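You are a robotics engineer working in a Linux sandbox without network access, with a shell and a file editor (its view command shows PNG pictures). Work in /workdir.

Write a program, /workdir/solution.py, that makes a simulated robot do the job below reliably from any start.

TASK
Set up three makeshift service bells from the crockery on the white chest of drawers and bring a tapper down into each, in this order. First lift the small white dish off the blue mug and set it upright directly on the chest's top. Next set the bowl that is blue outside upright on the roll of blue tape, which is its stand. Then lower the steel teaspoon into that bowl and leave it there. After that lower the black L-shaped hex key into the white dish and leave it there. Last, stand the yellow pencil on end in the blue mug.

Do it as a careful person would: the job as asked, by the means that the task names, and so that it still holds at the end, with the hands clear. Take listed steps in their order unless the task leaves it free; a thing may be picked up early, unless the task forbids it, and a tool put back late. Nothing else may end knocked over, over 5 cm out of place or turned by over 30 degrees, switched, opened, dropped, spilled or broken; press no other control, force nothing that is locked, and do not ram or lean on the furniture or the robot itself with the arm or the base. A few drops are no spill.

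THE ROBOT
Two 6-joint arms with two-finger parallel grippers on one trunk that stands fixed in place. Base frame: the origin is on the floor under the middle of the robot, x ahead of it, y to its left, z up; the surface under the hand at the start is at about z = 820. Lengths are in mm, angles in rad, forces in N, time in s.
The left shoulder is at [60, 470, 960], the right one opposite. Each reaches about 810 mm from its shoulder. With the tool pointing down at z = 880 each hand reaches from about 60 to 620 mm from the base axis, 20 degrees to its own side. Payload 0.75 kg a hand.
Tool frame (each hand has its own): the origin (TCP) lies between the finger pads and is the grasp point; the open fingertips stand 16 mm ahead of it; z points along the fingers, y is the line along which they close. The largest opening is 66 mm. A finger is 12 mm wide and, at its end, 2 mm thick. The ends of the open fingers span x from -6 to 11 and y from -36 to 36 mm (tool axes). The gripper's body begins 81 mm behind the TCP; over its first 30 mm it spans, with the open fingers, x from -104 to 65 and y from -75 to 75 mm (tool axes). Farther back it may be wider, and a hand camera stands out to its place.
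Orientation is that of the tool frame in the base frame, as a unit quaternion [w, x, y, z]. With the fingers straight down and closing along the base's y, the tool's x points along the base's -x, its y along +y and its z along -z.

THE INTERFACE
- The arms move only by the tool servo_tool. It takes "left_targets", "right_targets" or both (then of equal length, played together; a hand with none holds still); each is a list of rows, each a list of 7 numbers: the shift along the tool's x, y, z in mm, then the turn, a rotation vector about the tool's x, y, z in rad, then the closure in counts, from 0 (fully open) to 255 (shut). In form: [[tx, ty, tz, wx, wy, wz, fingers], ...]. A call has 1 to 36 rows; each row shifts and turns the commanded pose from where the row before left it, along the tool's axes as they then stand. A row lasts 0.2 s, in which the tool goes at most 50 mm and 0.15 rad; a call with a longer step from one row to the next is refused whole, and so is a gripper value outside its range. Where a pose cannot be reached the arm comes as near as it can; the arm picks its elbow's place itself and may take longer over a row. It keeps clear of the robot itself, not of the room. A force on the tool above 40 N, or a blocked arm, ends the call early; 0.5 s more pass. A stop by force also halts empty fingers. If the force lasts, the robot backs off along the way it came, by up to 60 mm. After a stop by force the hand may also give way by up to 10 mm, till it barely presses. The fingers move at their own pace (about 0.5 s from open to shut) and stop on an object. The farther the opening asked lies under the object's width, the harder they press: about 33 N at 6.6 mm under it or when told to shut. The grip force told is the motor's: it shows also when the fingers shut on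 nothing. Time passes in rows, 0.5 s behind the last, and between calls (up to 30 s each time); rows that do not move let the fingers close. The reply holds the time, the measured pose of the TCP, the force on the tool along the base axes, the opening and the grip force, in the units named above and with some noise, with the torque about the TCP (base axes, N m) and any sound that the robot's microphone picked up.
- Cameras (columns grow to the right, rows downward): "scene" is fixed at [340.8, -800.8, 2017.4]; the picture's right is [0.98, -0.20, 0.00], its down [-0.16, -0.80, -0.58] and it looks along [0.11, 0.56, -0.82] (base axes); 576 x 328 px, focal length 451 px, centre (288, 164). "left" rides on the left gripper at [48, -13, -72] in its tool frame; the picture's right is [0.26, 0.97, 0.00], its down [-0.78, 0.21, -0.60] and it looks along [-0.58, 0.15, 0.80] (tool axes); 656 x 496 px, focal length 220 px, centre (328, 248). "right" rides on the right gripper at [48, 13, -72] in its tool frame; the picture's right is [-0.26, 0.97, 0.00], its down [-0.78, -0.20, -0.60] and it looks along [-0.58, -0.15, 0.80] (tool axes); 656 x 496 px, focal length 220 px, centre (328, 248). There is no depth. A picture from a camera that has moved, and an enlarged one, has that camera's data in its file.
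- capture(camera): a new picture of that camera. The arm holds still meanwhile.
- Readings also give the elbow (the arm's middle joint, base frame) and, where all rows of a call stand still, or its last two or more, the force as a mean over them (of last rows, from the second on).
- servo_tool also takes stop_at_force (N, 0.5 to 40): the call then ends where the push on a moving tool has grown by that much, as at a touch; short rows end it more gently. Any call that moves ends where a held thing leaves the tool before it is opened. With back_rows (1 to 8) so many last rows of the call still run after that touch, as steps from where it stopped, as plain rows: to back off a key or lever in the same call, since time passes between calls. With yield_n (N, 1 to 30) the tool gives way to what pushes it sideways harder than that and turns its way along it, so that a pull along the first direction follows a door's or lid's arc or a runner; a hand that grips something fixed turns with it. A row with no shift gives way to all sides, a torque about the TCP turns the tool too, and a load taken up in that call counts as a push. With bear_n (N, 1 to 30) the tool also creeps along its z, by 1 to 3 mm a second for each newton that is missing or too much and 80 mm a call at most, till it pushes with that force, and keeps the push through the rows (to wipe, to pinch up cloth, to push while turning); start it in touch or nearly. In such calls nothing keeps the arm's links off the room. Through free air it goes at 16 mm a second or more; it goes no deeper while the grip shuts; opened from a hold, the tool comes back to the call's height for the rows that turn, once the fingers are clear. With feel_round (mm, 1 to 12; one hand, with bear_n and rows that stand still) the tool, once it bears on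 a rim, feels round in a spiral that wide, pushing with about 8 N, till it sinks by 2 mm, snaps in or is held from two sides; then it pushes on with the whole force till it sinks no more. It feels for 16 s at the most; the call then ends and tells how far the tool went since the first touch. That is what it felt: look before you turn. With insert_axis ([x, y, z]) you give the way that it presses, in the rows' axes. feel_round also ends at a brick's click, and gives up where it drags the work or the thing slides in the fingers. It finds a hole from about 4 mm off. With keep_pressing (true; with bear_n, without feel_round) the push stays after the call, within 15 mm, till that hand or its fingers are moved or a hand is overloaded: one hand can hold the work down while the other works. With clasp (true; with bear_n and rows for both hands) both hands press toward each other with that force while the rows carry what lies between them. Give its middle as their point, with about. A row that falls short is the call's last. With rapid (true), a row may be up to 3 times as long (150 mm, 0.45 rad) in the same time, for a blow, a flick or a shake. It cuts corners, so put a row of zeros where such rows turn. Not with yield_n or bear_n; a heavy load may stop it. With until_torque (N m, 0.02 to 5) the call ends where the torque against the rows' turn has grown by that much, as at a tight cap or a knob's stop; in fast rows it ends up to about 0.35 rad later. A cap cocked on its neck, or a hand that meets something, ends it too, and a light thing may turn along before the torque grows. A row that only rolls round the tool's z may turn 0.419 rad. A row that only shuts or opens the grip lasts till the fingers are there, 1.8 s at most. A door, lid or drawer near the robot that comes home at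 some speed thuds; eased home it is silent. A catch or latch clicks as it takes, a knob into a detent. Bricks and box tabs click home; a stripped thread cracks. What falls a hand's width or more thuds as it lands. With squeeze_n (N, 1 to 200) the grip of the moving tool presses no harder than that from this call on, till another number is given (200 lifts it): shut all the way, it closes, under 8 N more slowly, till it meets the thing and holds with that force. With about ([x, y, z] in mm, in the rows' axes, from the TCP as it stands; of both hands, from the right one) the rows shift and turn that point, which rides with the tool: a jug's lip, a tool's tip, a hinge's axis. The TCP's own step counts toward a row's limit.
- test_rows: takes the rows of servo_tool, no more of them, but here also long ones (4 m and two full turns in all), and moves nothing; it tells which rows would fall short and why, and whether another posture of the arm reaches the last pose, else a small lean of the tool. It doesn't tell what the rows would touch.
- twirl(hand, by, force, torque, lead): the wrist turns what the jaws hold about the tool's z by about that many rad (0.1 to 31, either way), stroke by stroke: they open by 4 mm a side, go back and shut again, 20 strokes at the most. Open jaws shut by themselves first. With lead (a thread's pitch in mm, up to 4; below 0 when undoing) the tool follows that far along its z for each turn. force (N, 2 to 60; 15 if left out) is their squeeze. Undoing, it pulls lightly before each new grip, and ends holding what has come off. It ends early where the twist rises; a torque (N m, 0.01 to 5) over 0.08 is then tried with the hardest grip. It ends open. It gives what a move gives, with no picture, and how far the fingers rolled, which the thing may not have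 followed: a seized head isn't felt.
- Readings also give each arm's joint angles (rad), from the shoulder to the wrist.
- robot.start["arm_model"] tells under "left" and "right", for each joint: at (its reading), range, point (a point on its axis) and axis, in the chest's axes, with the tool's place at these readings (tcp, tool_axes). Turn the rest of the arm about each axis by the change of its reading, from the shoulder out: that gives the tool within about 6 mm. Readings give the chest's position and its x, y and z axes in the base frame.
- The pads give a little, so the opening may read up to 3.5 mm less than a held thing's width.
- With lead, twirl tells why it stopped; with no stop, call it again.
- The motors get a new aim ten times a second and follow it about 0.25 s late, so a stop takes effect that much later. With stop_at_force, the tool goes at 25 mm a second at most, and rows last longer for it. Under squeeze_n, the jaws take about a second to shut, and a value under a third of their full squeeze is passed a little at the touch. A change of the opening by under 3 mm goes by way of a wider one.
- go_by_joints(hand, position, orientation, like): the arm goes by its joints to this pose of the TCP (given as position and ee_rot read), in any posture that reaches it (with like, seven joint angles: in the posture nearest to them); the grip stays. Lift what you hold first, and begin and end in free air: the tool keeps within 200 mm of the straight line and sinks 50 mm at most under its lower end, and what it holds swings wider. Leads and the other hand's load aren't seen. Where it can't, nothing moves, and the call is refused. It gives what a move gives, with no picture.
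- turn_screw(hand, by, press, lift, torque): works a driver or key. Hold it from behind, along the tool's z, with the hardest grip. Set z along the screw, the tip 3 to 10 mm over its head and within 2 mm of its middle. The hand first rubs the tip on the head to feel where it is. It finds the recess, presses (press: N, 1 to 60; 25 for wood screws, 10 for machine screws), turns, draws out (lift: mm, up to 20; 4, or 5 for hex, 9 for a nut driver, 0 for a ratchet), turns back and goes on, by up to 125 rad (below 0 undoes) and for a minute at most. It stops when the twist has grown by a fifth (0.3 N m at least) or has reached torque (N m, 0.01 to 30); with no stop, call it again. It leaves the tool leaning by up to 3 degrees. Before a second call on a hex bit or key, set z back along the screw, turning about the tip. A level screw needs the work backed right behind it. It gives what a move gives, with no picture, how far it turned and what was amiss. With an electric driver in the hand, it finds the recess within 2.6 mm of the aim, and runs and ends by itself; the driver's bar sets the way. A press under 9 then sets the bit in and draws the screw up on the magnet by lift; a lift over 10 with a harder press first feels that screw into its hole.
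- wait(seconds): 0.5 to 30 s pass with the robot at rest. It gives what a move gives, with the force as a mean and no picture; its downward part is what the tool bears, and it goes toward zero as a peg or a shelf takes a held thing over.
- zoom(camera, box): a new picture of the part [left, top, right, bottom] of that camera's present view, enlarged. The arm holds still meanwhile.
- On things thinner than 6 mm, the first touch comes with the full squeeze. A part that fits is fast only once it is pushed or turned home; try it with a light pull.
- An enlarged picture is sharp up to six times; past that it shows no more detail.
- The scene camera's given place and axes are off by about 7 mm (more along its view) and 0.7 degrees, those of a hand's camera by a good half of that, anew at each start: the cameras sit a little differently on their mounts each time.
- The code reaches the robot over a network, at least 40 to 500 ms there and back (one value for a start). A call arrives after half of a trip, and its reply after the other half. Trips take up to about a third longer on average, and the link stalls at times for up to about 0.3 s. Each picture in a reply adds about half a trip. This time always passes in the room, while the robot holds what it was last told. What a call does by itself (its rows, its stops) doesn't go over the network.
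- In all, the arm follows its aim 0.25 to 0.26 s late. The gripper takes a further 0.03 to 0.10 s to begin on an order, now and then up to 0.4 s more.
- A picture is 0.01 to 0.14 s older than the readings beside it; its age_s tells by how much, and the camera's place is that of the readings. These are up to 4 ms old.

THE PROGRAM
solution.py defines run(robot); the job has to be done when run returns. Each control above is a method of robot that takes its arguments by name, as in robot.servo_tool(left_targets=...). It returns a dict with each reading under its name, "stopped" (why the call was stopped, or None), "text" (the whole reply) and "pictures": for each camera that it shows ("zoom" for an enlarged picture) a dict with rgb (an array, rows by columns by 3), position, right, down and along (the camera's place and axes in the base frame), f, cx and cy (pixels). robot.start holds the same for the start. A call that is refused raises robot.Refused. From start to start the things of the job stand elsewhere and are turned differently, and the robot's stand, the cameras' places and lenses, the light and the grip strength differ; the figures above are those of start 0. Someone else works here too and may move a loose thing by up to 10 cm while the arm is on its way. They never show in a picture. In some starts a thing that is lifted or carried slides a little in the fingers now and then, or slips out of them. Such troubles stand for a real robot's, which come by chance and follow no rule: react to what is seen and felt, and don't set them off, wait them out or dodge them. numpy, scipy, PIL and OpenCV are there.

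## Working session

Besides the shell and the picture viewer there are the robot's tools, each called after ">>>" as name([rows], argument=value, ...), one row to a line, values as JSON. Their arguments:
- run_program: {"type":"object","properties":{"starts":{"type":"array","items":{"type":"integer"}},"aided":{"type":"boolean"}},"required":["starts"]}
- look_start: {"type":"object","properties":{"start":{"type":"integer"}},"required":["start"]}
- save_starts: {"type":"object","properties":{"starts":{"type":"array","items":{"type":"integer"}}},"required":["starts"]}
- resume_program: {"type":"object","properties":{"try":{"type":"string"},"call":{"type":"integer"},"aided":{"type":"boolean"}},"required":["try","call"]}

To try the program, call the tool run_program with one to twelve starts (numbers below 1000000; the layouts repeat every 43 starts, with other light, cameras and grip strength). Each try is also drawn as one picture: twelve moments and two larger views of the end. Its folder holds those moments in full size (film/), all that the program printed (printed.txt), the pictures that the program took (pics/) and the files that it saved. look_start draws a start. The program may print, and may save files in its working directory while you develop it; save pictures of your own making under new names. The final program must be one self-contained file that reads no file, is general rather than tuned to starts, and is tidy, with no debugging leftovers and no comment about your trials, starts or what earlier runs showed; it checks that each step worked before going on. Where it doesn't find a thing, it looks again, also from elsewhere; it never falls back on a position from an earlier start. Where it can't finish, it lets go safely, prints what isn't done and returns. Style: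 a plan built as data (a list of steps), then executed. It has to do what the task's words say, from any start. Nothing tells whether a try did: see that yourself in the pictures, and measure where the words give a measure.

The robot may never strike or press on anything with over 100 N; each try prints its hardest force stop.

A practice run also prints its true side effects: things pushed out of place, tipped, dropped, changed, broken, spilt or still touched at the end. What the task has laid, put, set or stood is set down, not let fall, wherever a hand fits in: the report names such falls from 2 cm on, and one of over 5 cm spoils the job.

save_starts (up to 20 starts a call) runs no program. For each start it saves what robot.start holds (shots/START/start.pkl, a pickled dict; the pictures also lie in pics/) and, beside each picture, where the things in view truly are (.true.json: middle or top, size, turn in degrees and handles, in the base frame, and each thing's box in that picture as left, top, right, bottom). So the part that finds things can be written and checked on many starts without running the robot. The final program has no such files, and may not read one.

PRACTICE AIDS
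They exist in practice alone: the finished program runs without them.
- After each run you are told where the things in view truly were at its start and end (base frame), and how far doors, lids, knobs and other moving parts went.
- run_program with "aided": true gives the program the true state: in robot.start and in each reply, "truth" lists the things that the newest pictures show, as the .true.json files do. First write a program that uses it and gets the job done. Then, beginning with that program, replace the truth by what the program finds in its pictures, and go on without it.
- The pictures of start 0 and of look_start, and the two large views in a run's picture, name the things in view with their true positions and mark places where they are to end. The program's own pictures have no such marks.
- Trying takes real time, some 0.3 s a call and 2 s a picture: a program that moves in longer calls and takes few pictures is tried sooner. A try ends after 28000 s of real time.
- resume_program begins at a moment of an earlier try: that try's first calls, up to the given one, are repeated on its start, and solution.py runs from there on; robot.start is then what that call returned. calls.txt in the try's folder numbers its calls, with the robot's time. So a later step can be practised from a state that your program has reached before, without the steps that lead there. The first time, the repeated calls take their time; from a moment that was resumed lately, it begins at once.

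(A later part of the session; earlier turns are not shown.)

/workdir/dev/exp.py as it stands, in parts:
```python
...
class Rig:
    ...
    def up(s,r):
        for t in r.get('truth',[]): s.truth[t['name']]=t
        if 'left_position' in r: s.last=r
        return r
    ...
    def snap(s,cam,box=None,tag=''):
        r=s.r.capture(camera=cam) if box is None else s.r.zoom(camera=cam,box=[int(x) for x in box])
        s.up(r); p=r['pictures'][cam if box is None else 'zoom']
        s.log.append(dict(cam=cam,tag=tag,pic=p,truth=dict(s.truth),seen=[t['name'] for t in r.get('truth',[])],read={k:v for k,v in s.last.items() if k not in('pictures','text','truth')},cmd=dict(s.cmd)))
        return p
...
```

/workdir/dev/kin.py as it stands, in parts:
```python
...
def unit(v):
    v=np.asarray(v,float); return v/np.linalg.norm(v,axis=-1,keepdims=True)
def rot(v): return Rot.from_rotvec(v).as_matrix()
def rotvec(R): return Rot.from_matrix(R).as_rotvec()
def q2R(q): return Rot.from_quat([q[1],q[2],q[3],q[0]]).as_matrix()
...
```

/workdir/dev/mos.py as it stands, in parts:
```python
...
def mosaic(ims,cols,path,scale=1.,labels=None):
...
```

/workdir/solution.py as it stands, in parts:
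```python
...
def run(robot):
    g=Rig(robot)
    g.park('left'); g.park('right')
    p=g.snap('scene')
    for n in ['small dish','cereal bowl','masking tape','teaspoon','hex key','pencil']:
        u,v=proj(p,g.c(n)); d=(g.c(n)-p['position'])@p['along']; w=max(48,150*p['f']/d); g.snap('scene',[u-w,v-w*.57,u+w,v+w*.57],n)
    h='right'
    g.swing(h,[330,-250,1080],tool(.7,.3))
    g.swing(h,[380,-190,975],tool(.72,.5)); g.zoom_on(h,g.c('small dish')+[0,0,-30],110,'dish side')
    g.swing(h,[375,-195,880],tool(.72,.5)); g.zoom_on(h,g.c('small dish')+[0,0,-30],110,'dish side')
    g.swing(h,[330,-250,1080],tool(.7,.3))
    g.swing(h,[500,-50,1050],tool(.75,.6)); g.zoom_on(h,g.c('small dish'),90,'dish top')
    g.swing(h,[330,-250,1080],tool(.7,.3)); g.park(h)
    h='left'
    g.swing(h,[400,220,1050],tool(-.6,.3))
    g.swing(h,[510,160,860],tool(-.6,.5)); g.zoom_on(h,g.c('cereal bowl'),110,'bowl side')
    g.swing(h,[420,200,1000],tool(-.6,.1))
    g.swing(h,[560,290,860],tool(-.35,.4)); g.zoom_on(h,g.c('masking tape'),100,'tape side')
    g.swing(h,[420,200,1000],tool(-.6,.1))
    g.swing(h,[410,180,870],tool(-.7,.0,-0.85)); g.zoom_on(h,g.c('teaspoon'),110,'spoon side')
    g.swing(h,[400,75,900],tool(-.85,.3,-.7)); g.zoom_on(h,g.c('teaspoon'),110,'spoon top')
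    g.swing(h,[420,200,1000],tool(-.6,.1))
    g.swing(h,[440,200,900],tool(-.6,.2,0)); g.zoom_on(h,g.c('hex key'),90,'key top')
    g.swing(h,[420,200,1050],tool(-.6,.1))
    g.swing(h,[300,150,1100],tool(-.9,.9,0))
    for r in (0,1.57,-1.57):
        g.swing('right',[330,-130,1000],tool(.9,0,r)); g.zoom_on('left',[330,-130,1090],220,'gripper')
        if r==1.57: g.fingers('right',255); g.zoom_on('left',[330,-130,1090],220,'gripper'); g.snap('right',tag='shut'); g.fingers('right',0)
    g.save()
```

View /workdir/out/m.png

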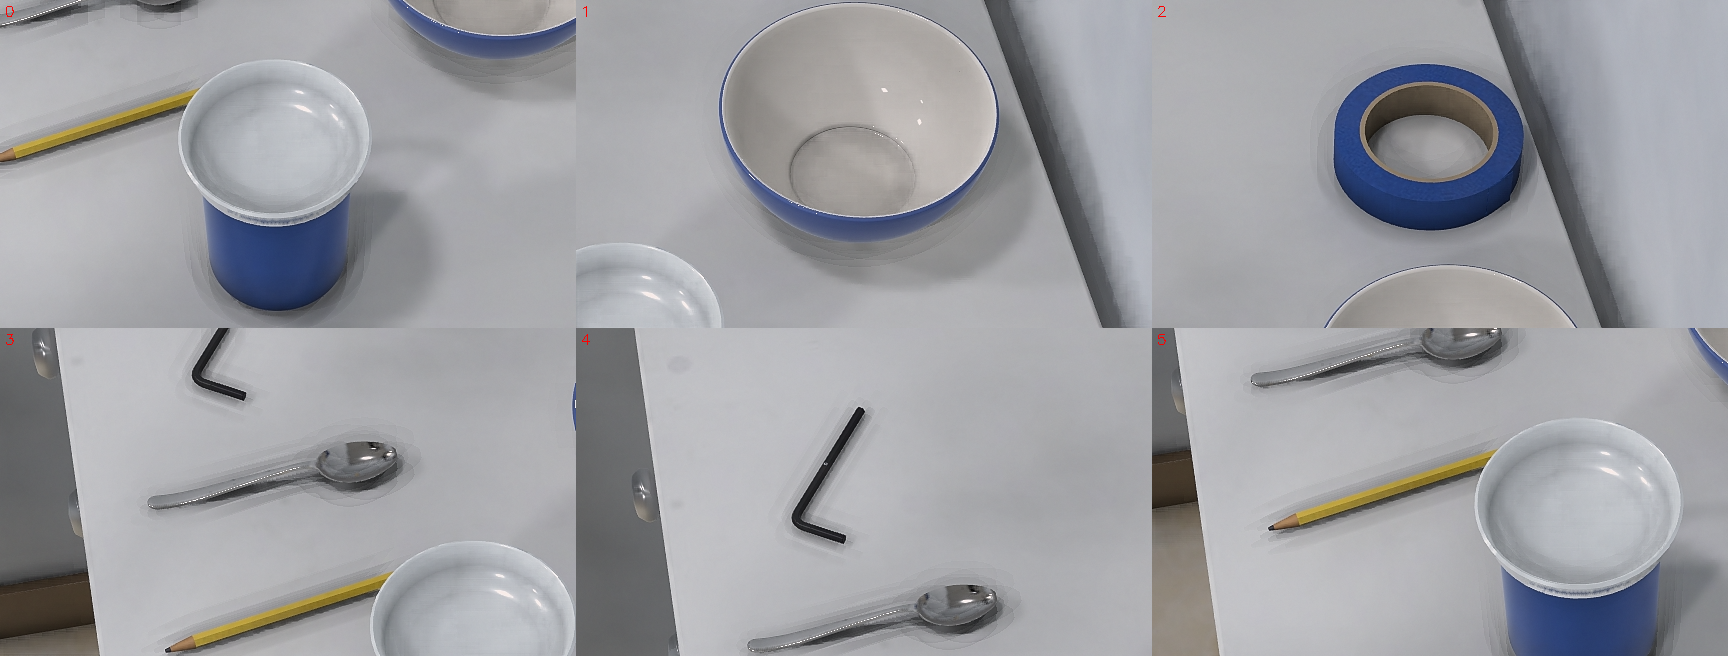

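View /workdir/out/m2.png

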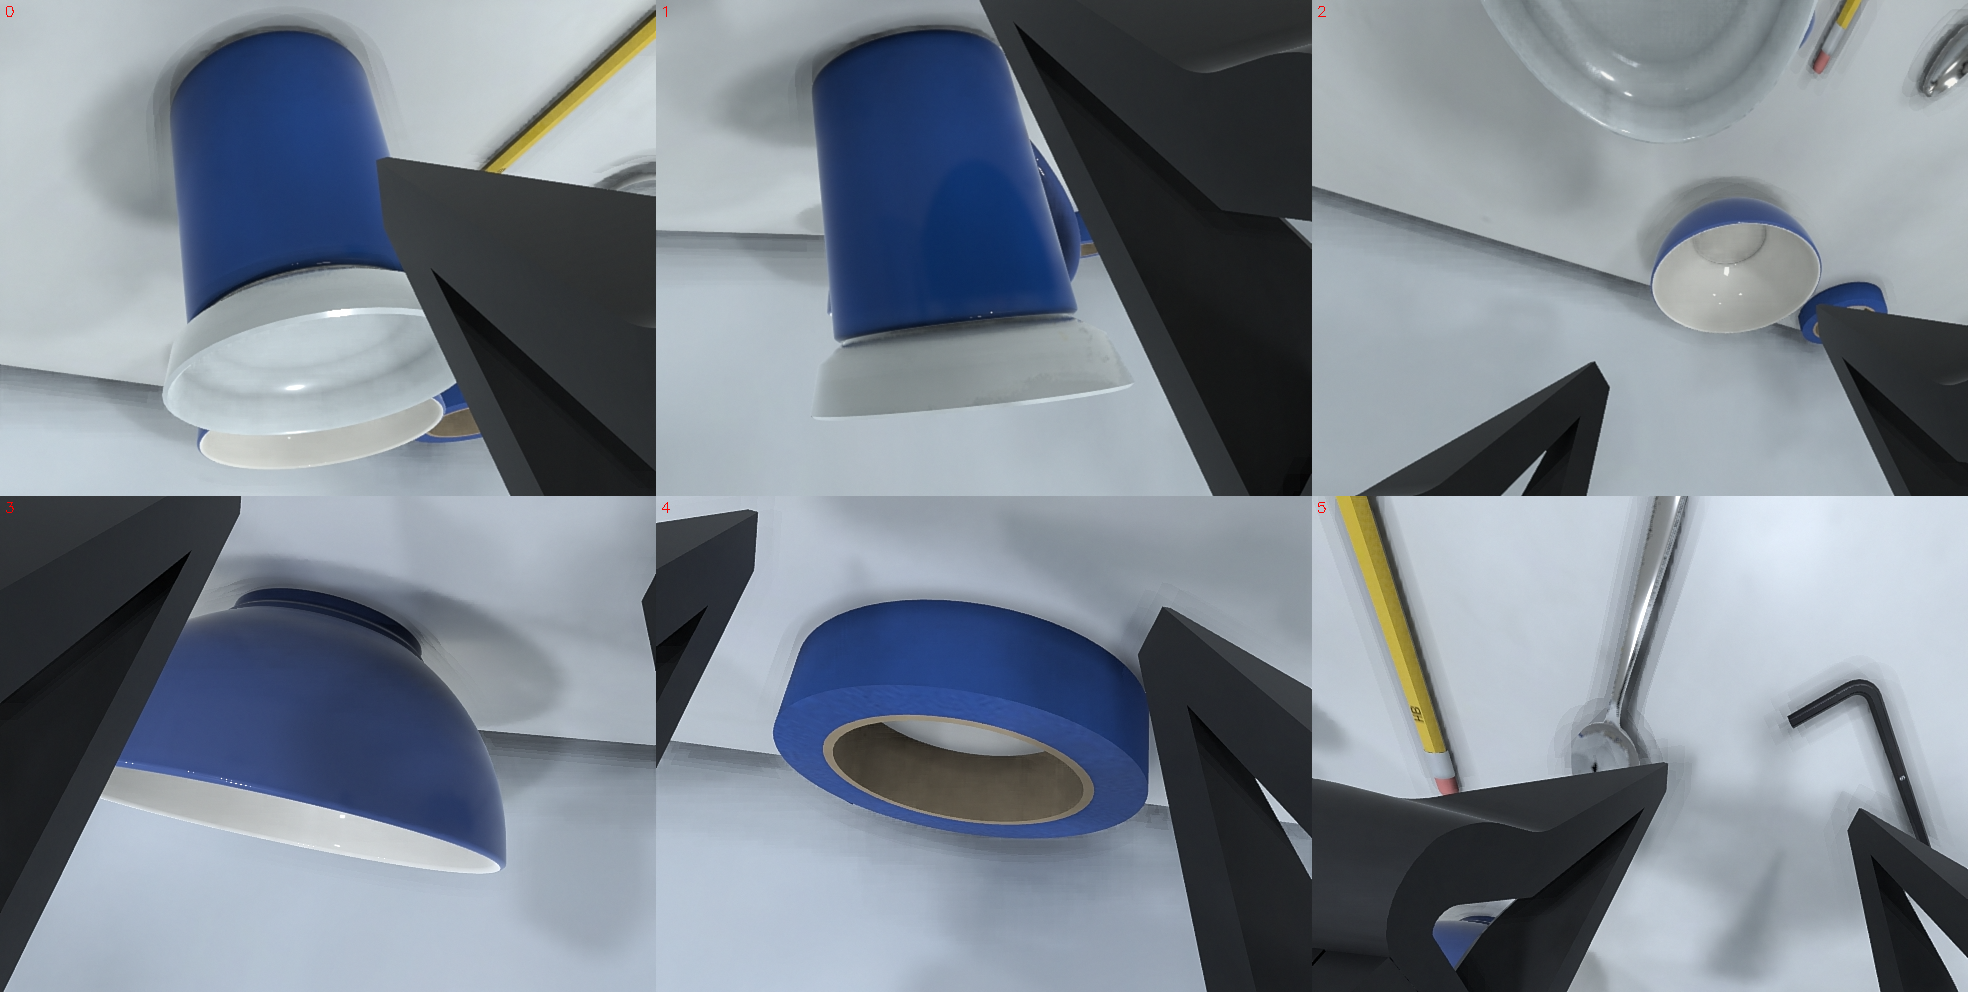

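View /workdir/out/m3.png

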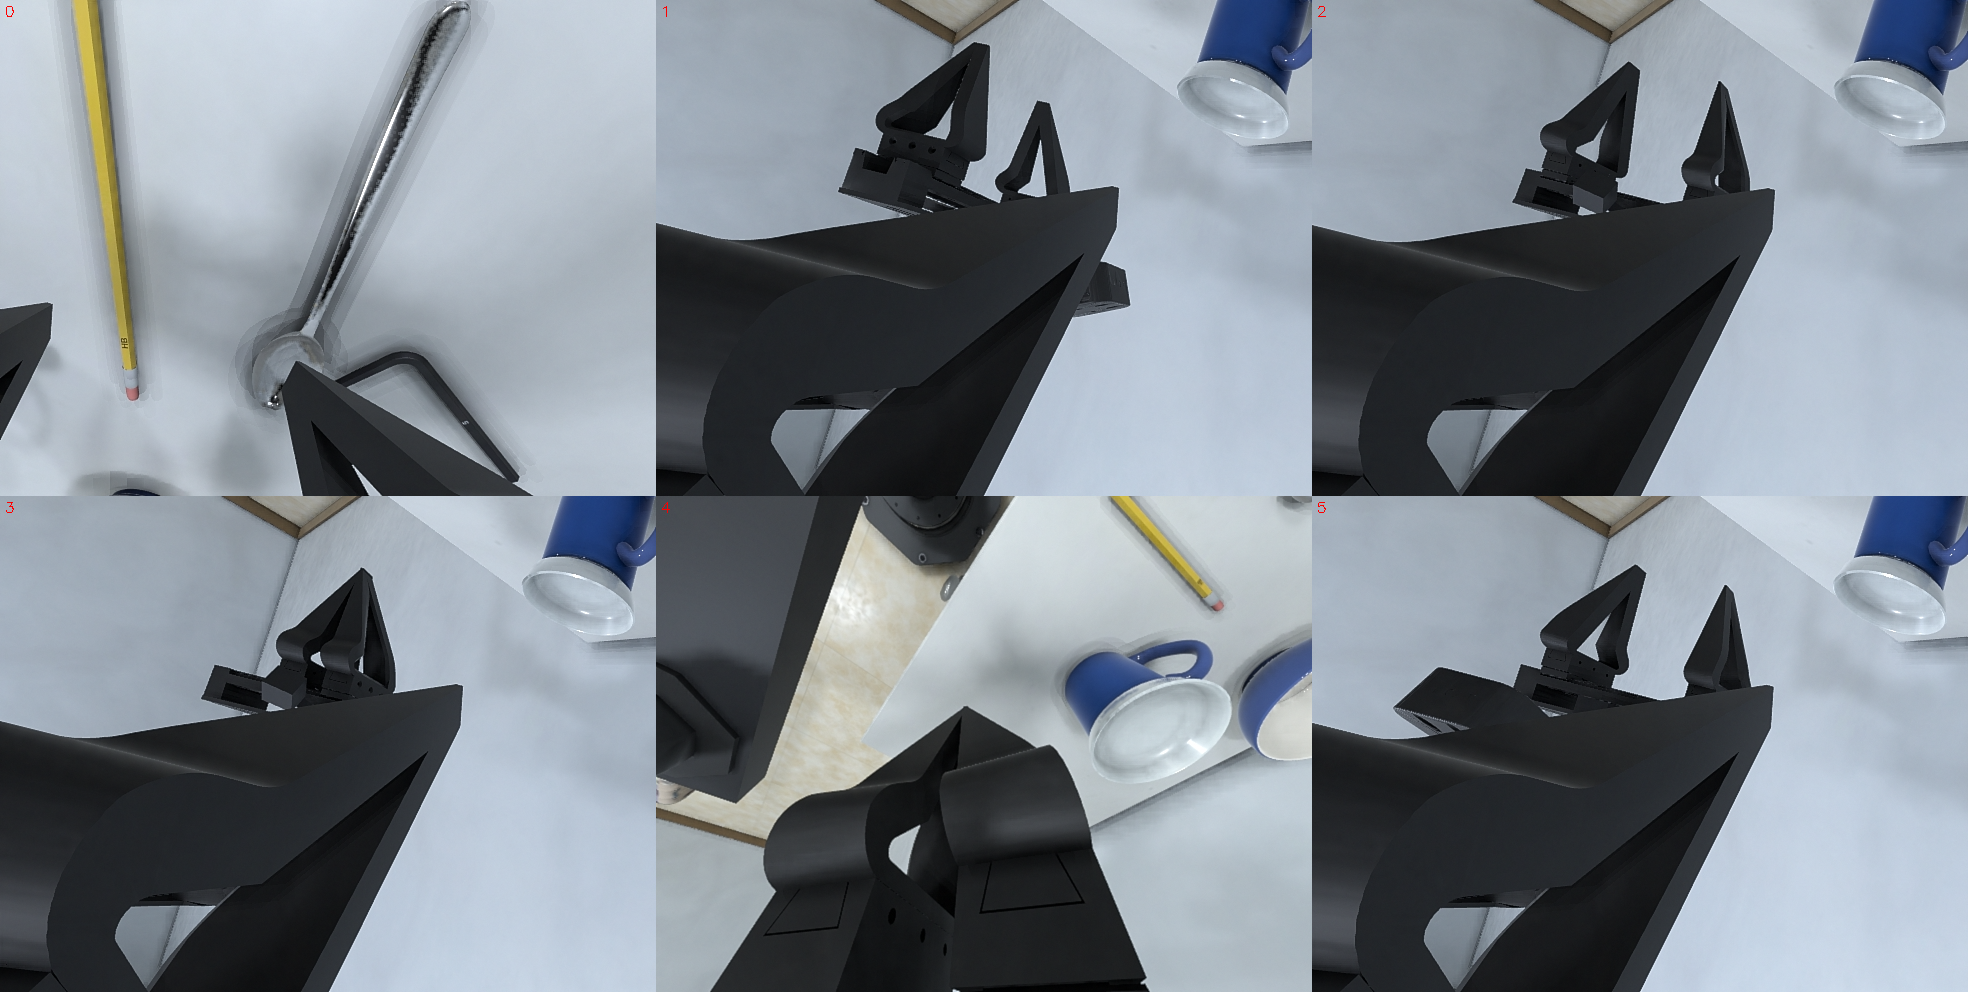

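```bash
cd /workdir; cat > dev/cal.py <<'E'
import numpy as np, cv2, pickle
from kin import *
np.set_printoptions(precision=1,suppress=True,linewidth=170)
class View:
    def __init__(s,pic):
        s.rgb=pic['rgb']; s.p=np.array(pic['position'],float)
        C=np.column_stack([pic['right'],pic['down'],pic['along']]); u,_,vt=np.linalg.svd(C); s.R=u@vt
        s.f=pic['f']; s.c=np.array([pic['cx'],pic['cy']])-0.5
        L=np.log(cv2.GaussianBlur(s.rgb.astype(np.float32),(0,0),0.8)+20)
        s.ch=[L@np.float32([.5,.4,.1]),L[...,2]-L[...,0]]
        s.dark=cv2.dilate(cv2.morphologyEx((s.rgb.max(2)<75).astype(np.uint8),cv2.MORPH_OPEN,np.ones((13,13))),np.ones((7,7)))
    def px(s,P):
        q=(P-s.p)@s.R; return s.c+s.f*q[...,:2]/np.maximum(q[...,2:],1)
    def ray(s,uv): return np.concatenate([(np.asarray(uv,float)-s.c)/s.f,np.ones(np.shape(uv)[:-1]+(1,))],-1)@s.R.T
    def on(s,uv,z):
        d=s.ray(uv); return s.p+d*((z-s.p[2])/d[...,2:])
def samp(im,uv):
    sh=uv.shape[:-1]; m=uv.reshape(-1,sh[-1],2).astype(np.float32)
    return cv2.remap(im,m,None,cv2.INTER_LINEAR,borderMode=cv2.BORDER_REPLICATE).reshape(sh)
def circle(eye,r,z,ch,sg,n=60,side=0):
    a=np.arange(n)*2*np.pi/n; O=np.c_[np.cos(a),np.sin(a),0*a]; P=O*r+[0,0,z]; T=np.c_[-O[:,1],O[:,0],0*a]
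    m=unit(np.cross(T,eye-P))*np.sign(eye[2]-z); k=side*((eye-P)*O).sum(1)>=0
    return np.c_[P,m,np.full(n,ch),np.full(n,sg)][k]
def flank(eye,prof,ch,sg,n=12):
    prof=np.array(prof,float); z=np.linspace(prof[0,1],prof[-1,1],n+2)[1:-1]; r=np.interp(z,prof[:,1],prof[:,0]); s=(np.interp(z+1,prof[:,1],prof[:,0])-np.interp(z-1,prof[:,1],prof[:,0]))/2
    c=(r+s*(eye[2]-z))/np.hypot(*eye[:2]); k=abs(c)<1; out=[]
    for sd in(1,-1):
        a=np.arctan2(eye[1],eye[0])+sd*np.arccos(c[k]); out.append(np.c_[r[k]*np.cos(a),r[k]*np.sin(a),z[k],unit(np.c_[np.cos(a),np.sin(a),-s[k]]),np.full(k.sum(),ch),np.full(k.sum(),sg)])
    return np.vstack(out)
def tube(eye,pts,w,ch,sg,n=20):
    a,b=np.array(pts,float); P=a+(b-a)*np.linspace(0.03,.97,n)[:,None]; m=unit(np.cross(b-a,eye-P))
    return np.vstack([np.c_[P+k*w*m,k*m,np.full(n,ch),np.full(n,sg)] for k in(1,-1)])
def line(eye,a,b,out,ch,sg,n=30):
    a,b=np.array(a,float),np.array(b,float); P=a+(b-a)*np.linspace(0.02,.98,n)[:,None]; m=unit(np.cross(b-a,eye-P)); m*=np.sign(m@out)[:,None]
    return np.c_[P,m,np.full(n,ch),np.full(n,sg)]
D=dict(tape_r=55.,tape_c=41.,tape_h=25.,bowl_r=73.5,bowl_h=67.,dish_r=49.5,dish_h=22.,mug_r=39.,mug_z=2.)
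def model(n,e):
    if n=='masking tape': return np.vstack([circle(e,D['tape_r'],D['tape_h'],1,-1,side=-1),circle(e,D['tape_r'],0.3,1,-1,side=1),circle(e,D['tape_c'],D['tape_h'],1,1),flank(e,[(D['tape_r'],0),(D['tape_r'],25)],1,-1,4)])
    if n=='cereal bowl': return circle(e,D['bowl_r'],D['bowl_h'],0,-1,90)
    if n=='small dish': return circle(e,D['dish_r'],D['dish_h'],0,0,70)
    if n=='mug': return np.vstack([circle(e,D['mug_r'],D['mug_z'],1,-1,40,side=1),flank(e,[(D['mug_r'],5),(D['mug_r'],60)],1,-1,8)])
    if n=='pencil': return tube(e,[(-65,0,3.5),(60,0,3.5)],3.6,1,1,15)
    if n=='white chest top':
        c=[(-444,-219,0),(444,-219,0),(444,219,0),(-444,219,0)]
        return np.vstack([line(e,c[i],c[(i+1)%4],np.add(c[i],c[(i+1)%4]),0,0,40 if i%2==0 else 20) for i in range(4)])
def world(truth,eye):
    out=[]
    for n,t in truth.items():
        if n not in('masking tape','cereal bowl','small dish','mug','pencil','white chest top'): continue
        R=rot([0,0,np.radians(t['yaw'])]); p=np.array(t['top']) if 'top' in t else np.array([*t['centre'][:2],t['foot_top_z'][0]])
        if n=='mug': p=p-R@[18.5,0,0]
        E=model(n,R.T@(eye-p)); E[:,:3]=E[:,:3]@R.T+p; E[:,3:6]=E[:,3:6]@R.T; out.append(E)
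    return np.vstack(out)
def measure(v,E,S):
    uv=v.px(E[:,:3]); H,W=v.dark.shape; z=(E[:,:3]-v.p)@v.R[:,2]
    k=(z>20)&(uv>3).all(1)&(uv<[W-4,H-4]).all(1); k[k]=v.dark[uv[k,1].astype(int),uv[k,0].astype(int)]==0
    E=E[k]; uv=uv[k]; n=unit(E[:,3:6]@v.R[:,:2]); t=np.arange(-S-1,S+1.01,1.); q=uv[:,None]+t[None,:,None]*n[:,None]
    pr=np.where(E[:,6:7]==0,samp(v.ch[0],q),samp(v.ch[1],q)); g=(pr[:,2:]-pr[:,:-2])/2; g=np.where(E[:,7:8]==0,abs(g),g*E[:,7:8])
    g=g*(samp(v.dark.astype(np.float32),q)[:,1:-1]==0)
    return E,uv,n,g
def jac(v,E,n):
    q=(E[:,:3]-v.p)@v.R; a=v.f*np.c_[n,-(n*q[:,:2]).sum(1)/q[:,2]]/q[:,2:]; a=a@v.R.T
    return np.c_[-a,-np.cross(E[:,:3]-v.p,a)]
def fitcam(v,truth,ranges=(30,30,16,8,4,3,2,2),sig=(10,.05),seed=0):
    rng=np.random.default_rng(seed); p0,R0=v.p.copy(),v.R.copy(); sg=np.repeat(sig,3)
    for S in ranges:
        E,uv,n,g=measure(v,world(truth,v.p),S); J=jac(v,E,n); x0=np.r_[v.p-p0,rotvec(v.R@R0.T)]
        if S>6:
            gg=np.clip(g,0,None); gg=gg/(gg+0.04); best=np.zeros(6); cov=np.linalg.inv(J.T@J/len(J)/(S/3)**2+np.diag(1/sg**2))
            for sc in(1,.6,.35,.2,.1,.05):
                sm=cv2.GaussianBlur(gg,(0,1),max(.5,S*sc/6)); h=best+rng.multivariate_normal(np.zeros(6),cov*sc*sc,3000); h[0]=best
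                o=np.rint(h@J.T).astype(int)+S; s=(sm[np.arange(len(J)),np.clip(o,0,2*S)]*((o>=0)&(o<=2*S))).sum(1); best=h[s.argmax()]
            d=best
        else:
            i=np.clip(g.argmax(1),1,2*S-1); r=np.arange(len(g)); a,b,c=g[r,i-1],g[r,i],g[r,i+1]; o=i-S+np.clip(.5*(a-c)/np.minimum(a-2*b+c,-1e-6),-1,1); w0=(b>.008)*1.; d=np.zeros(6)
            for _ in range(5):
                w=w0/(1+((o-J@d)/.7)**2); d=np.linalg.solve(J.T@(J*w[:,None])+np.diag(1/sg**2),J.T@(w*o)-x0/sg**2)
        v.p=v.p+d[:3]; v.R=rot(d[3:])@v.R
    return (w>.5).mean(),len(w),np.sqrt(np.diag(np.linalg.inv(J.T@(J*w[:,None])+np.diag(1/sg**2)))),p0,R0
def draw(v,E):
    im=v.rgb.copy()
    for u in v.px(E[(E[:,:3]-v.p)@v.R[:,2]>20,:3]):
        if abs(u).max()<3000: cv2.circle(im,(int(u[0]*16),int(u[1]*16)),14,(255,0,0),-1,cv2.LINE_AA,4)
    return im
E
cat > /tmp/a.py <<'E'
import sys; sys.path.insert(0,'dev'); from mos import *; from cal import *
ims=[]
for run in ('004','005'):
  L=pickle.load(open(f'runs/{run}_start0/log.pkl','rb'))
  for i,l in enumerate(L):
    if l['cam']=='scene' or l['pic']['f']>221: continue
    best=None
    for seed in range(3):
        v=View(l['pic']); r=fitcam(v,l['truth'],seed=seed)
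        if best is None or r[0]*r[1]>best[1][0]*best[1][1]: best=v,r
    v,(q,n,sd,p0,R0)=best; h=l['cam']; tp=np.array(l['read'][h+'_position']); tR=q2R(l['read'][h+'_ee_rot']); dR=v.R@R0.T
    print(run,i,h,'q %.2f n %d'%(q,n),'joints',np.array(l['read'][h+'_joint angles'])[[0,1,3,4,5,6]],'dTCP',v.p+dR@(tp-p0)-tp,'rot',np.degrees(rotvec(dR)),'tool',np.degrees(tR.T@rotvec(dR)),'sd %.1f'%sd[:3].max())
    ims.append(draw(v,world(l['truth'],v.p)))
mosaic(ims[1:4]+ims[12:16]+ims[21:26],4,'out/m.png',0.7)
E
python3 /tmp/a.py
```

```text
004 0 right q 0.83 n 116 joints [ 0.5 -0.2  1.9 -0.   1.2  0. ] dTCP [ 1.8  8.7 -3.9] rot [-1.2  0.1  3.5] tool [ 0.   0.7 -3.6] sd 1.2
004 1 right q 0.59 n 284 joints [ 0.7  0.3  1.2 -0.   1.4  0. ] dTCP [-2.3  5.1 -4.7] rot [-1.2 -0.3  3.2] tool [ 0.2  0.5 -3.3] sd 0.5
004 2 right q 0.65 n 333 joints [ 0.7  0.3  1.2 -0.   1.4  1.2] dTCP [ 3.1  4.8 -0.4] rot [-0.9 -0.6  3.3] tool [ 0.2 -0.1 -3.5] sd 0.5
004 3 right q 0.57 n 310 joints [ 0.7  0.3  1.2 -0.   1.4 -1.2] dTCP [-5.6 -7.6  2.1] rot [-1.9  0.3  3.4] tool [-1.3  0.7 -3.6] sd 0.7
004 4 right q 0.54 n 167 joints [ 0.7  0.3  1.2 -0.   1.4 -3. ] dTCP [ 3.8 -6.3 -3.4] rot [-1.5 -1.7  2.8] tool [-1.4  0.5 -3.4] sd 0.8
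004 5 right q 0.47 n 170 joints [ 0.7  0.3  1.2 -0.   1.4 -3. ] dTCP [ -3.  -11.6   3.3] rot [-1.3 -3.4  2.5] tool [-2.2  2.  -3.2] sd 0.9
004 6 right q 0.51 n 106 joints [ 0.7  0.8  0.4  0.   2.2 -3. ] dTCP [ -1.1 -12.9  -5.2] rot [ 0.8 -1.4  2. ] tool [-0.5  1.6 -2. ] sd 0.7
004 7 right q 0.52 n 69 joints [ 0.7 -0.   1.9 -0.1  0.9 -3. ] dTCP [ -2.5 -11.3 -13.9] rot [ 0.6 -3.1  1.8] tool [-0.8  2.8 -2.1] sd 1.3
004 8 right q 0.49 n 366 joints [ 0.7 -0.   1.9 -0.1  0.9 -1.5] dTCP [ 1.6 -4.7 -5.1] rot [-1.9  0.1  3.5] tool [-1.1  0.2 -3.8] sd 0.4
004 9 right q 0.56 n 409 joints [ 0.7  0.2  1.5 -0.1  0.4 -3. ] dTCP [ 3.6 -4.4  1.2] rot [-3.7 -1.6  1.4] tool [-0.8 -0.9 -4.1] sd 0.6
004 10 right q 0.58 n 401 joints [ 0.7  0.2  1.5 -0.2  0.4 -3. ] dTCP [ 4.  -4.4  2.2] rot [-3.8 -1.5  1.4] tool [-0.7 -1.  -4.1] sd 0.6
004 11 right q 0.61 n 232 joints [ 0.7  0.2  1.5 -0.2  0.4 -0.1] dTCP [-7.6  1.8 -8. ] rot [-2.7 -1.8  2.3] tool [-0.4  0.  -3.9] sd 1.3
004 12 left q 0.63 n 327 joints [ 0.5  0.1  1.4 -0.   1.3  0. ] dTCP [-1.4  2.5  4.8] rot [-3.2  1.7  1.3] tool [ 3.2 -0.1 -2.2] sd 1.0
004 13 left q 0.64 n 384 joints [ 0.5  0.1  1.4 -0.   1.3 -1.2] dTCP [1.2 5.1 5.6] rot [-3.1  0.8  1.4] tool [ 0.2 -2.7 -2.2] sd 1.0
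004 14 left q 0.71 n 253 joints [ 0.5  0.1  1.4 -0.   1.3  1.2] dTCP [-4.2 -3.5  1.2] rot [-3.9  0.8  1.2] tool [ 2.3  2.7 -2.2] sd 0.8
004 15 left q 0.80 n 250 joints [ 0.5  0.4  1.3 -0.   0.9  0. ] dTCP [-4.5  2.5  2.2] rot [-3.2  0.8  2.1] tool [ 1.9 -0.6 -3.3] sd 0.5
004 16 left q 0.61 n 314 joints [ 0.5  0.4  1.3 -0.   0.9 -1.5] dTCP [0.9 6.8 4.7] rot [-3.3  0.3  2.2] tool [-1.1 -1.8 -3.4] sd 0.6
004 17 left q 0.81 n 259 joints [ 0.5  0.3  1.7 -0.   0.3  0.1] dTCP [-2.2  8.2  1.9] rot [-3.3  0.9  2.4] tool [ 0.4 -0.7 -4.2] sd 0.5
004 18 left q 0.80 n 153 joints [ 0.6  0.3  1.6 -0.   1.1  0. ] dTCP [-6.  -4.   2.7] rot [-2.3  0.9  3.5] tool [ 2.1 -0.5 -3.7] sd 0.8
004 19 left q 0.48 n 256 joints [ 0.6  0.3  1.6 -0.   1.1 -1. ] dTCP [-1.8  3.1  4.3] rot [-2.6  0.5  2.8] tool [ 0.3 -2.4 -3. ] sd 0.6
004 20 left q 0.73 n 183 joints [ 0.6  0.3  1.6 -0.   1.1  1. ] dTCP [-2.9 -4.9  1.8] rot [-3.6  1.   3.1] tool [ 2.8  2.1 -3.4] sd 0.7
005 7 right q 0.56 n 315 joints [ 0.7 -0.   2.   0.   0.7 -0. ] dTCP [-0.8  4.9 -4.3] rot [-1.7 -0.7  3.4] tool [-0.2  0.6 -3.8] sd 0.4
005 9 right q 0.24 n 358 joints [ 0.7  0.1  2.2  0.   0.4 -0. ] dTCP [-3.3 -5.8 18.1] rot [-7.1  3.8  6.6] tool [-0.7  7.6 -7.1] sd 0.8
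005 11 right q 0.74 n 209 joints [ 0.8  0.5  1.  -0.   1.1  0. ] dTCP [-4.8  2.6 -2.6] rot [-1.8 -0.7  3.1] tool [-0.2  0.8 -3.5] sd 0.9
005 13 left q 0.82 n 144 joints [ 0.6  0.5  1.6  0.   0.5 -0. ] dTCP [-2.4  3.2  3.6] rot [-2.3  1.2  3.6] tool [ 0.5 -0.3 -4.4] sd 0.7
005 15 left q 0.91 n 138 joints [ 0.3  0.5  1.6  0.   0.6 -0. ] dTCP [-2.8  6.5  3.3] rot [-2.7  0.5  1.4] tool [ 1.9 -0.5 -2.4] sd 1.8
005 17 left q 0.77 n 188 joints [0.7 0.4 1.6 0.  1.1 0.8] dTCP [-2.3 -7.4  2.4] rot [-2.3  1.3  3.8] tool [ 2.1  1.6 -3.8] sd 0.8
005 19 left q 0.67 n 195 joints [ 0.9  0.4  1.5 -0.   0.9  0.7] dTCP [-6.5 -1.5  6.5] rot [-2.7  2.5  2.8] tool [ 2.3  1.4 -3.8] sd 0.5
005 21 left q 0.75 n 151 joints [0.6 0.3 1.7 0.  0.9 0. ] dTCP [-7.3 -0.2  5.2] rot [-2.1  1.3  3.6] tool [ 1.7 -0.2 -4. ] sd 1.1
005 23 left q 0.67 n 374 joints [ 0.9 -0.4  2.1 -0.1  0.6  0.1] dTCP [-4.5  5.3  7.1] rot [-2.7  3.1  1.7] tool [ 1.2 -0.2 -4.3] sd 0.9
005 25 left q 0.66 n 373 joints [ 0.9 -0.4  2.1 -0.1  0.6  0.1] dTCP [-3.9  5.5  8. ] rot [-2.7  3.2  1.7] tool [ 1.3 -0.1 -4.3] sd 0.9
005 27 left q 0.68 n 373 joints [ 0.9 -0.4  2.1 -0.1  0.6  0.1] dTCP [-4.2  5.5  7.6] rot [-2.7  3.2  1.7] tool [ 1.3 -0.1 -4.3] sd 0.9
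005 29 right q 0.56 n 198 joints [0.9 0.3 1.4 0.  1.5 1.6] dTCP [-0.3  2.7  2.9] rot [-0.6 -0.4  3.6] tool [ 0.2 -0.7 -3.6] sd 0.5
005 30 left q 0.65 n 373 joints [ 0.9 -0.4  2.1 -0.1  0.6  0.1] dTCP [-3.3  5.9  8.1] rot [-2.6  3.3  1.7] tool [ 1.4 -0.  -4.4] sd 0.9
```

View /workdir/out/m.png

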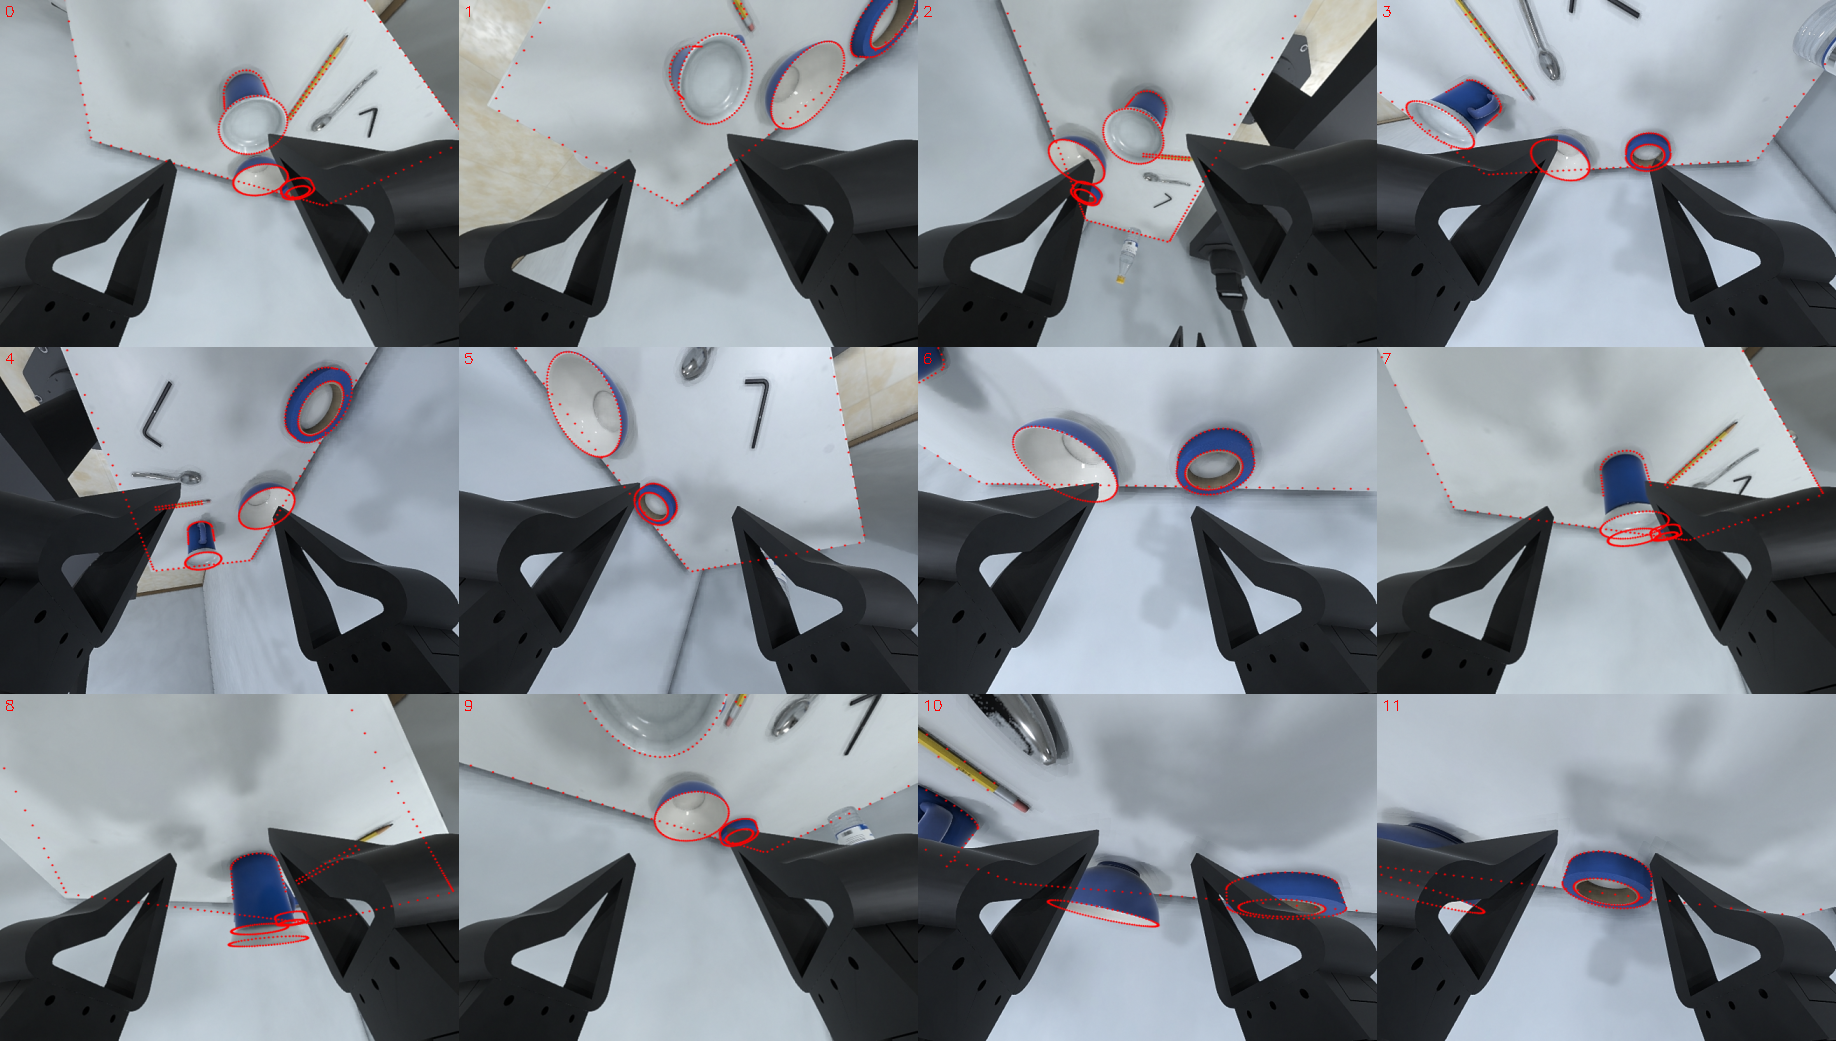

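```bash
cd /workdir; cat > /tmp/a.py <<'E'
import sys; sys.path.insert(0,'dev'); from mos import *; from cal import *
s=pickle.load(open('shots/0/start.pkl','rb'))
im=s['pictures']['right']['rgb']; g=(255*(im/255.)**0.5).astype(np.uint8)
g=cv2.resize(g[170:496,0:656],None,fx=2.5,fy=2.5,interpolation=cv2.INTER_CUBIC)
for u in range(0,656,50): cv2.putText(g,str(u),(int(u*2.5),12),0,.4,(255,0,0)); cv2.line(g,(int(u*2.5),0),(int(u*2.5),20),(255,0,0))
for v in range(200,496,50): cv2.putText(g,str(v),(0,int((v-170)*2.5)),0,.4,(255,0,0)); cv2.line(g,(0,int((v-170)*2.5)),(20,int((v-170)*2.5)),(255,0,0))
cv2.imwrite('out/m.png',g[:,:,::-1])
E
python3 /tmp/a.py
```

```text
(no output)
```

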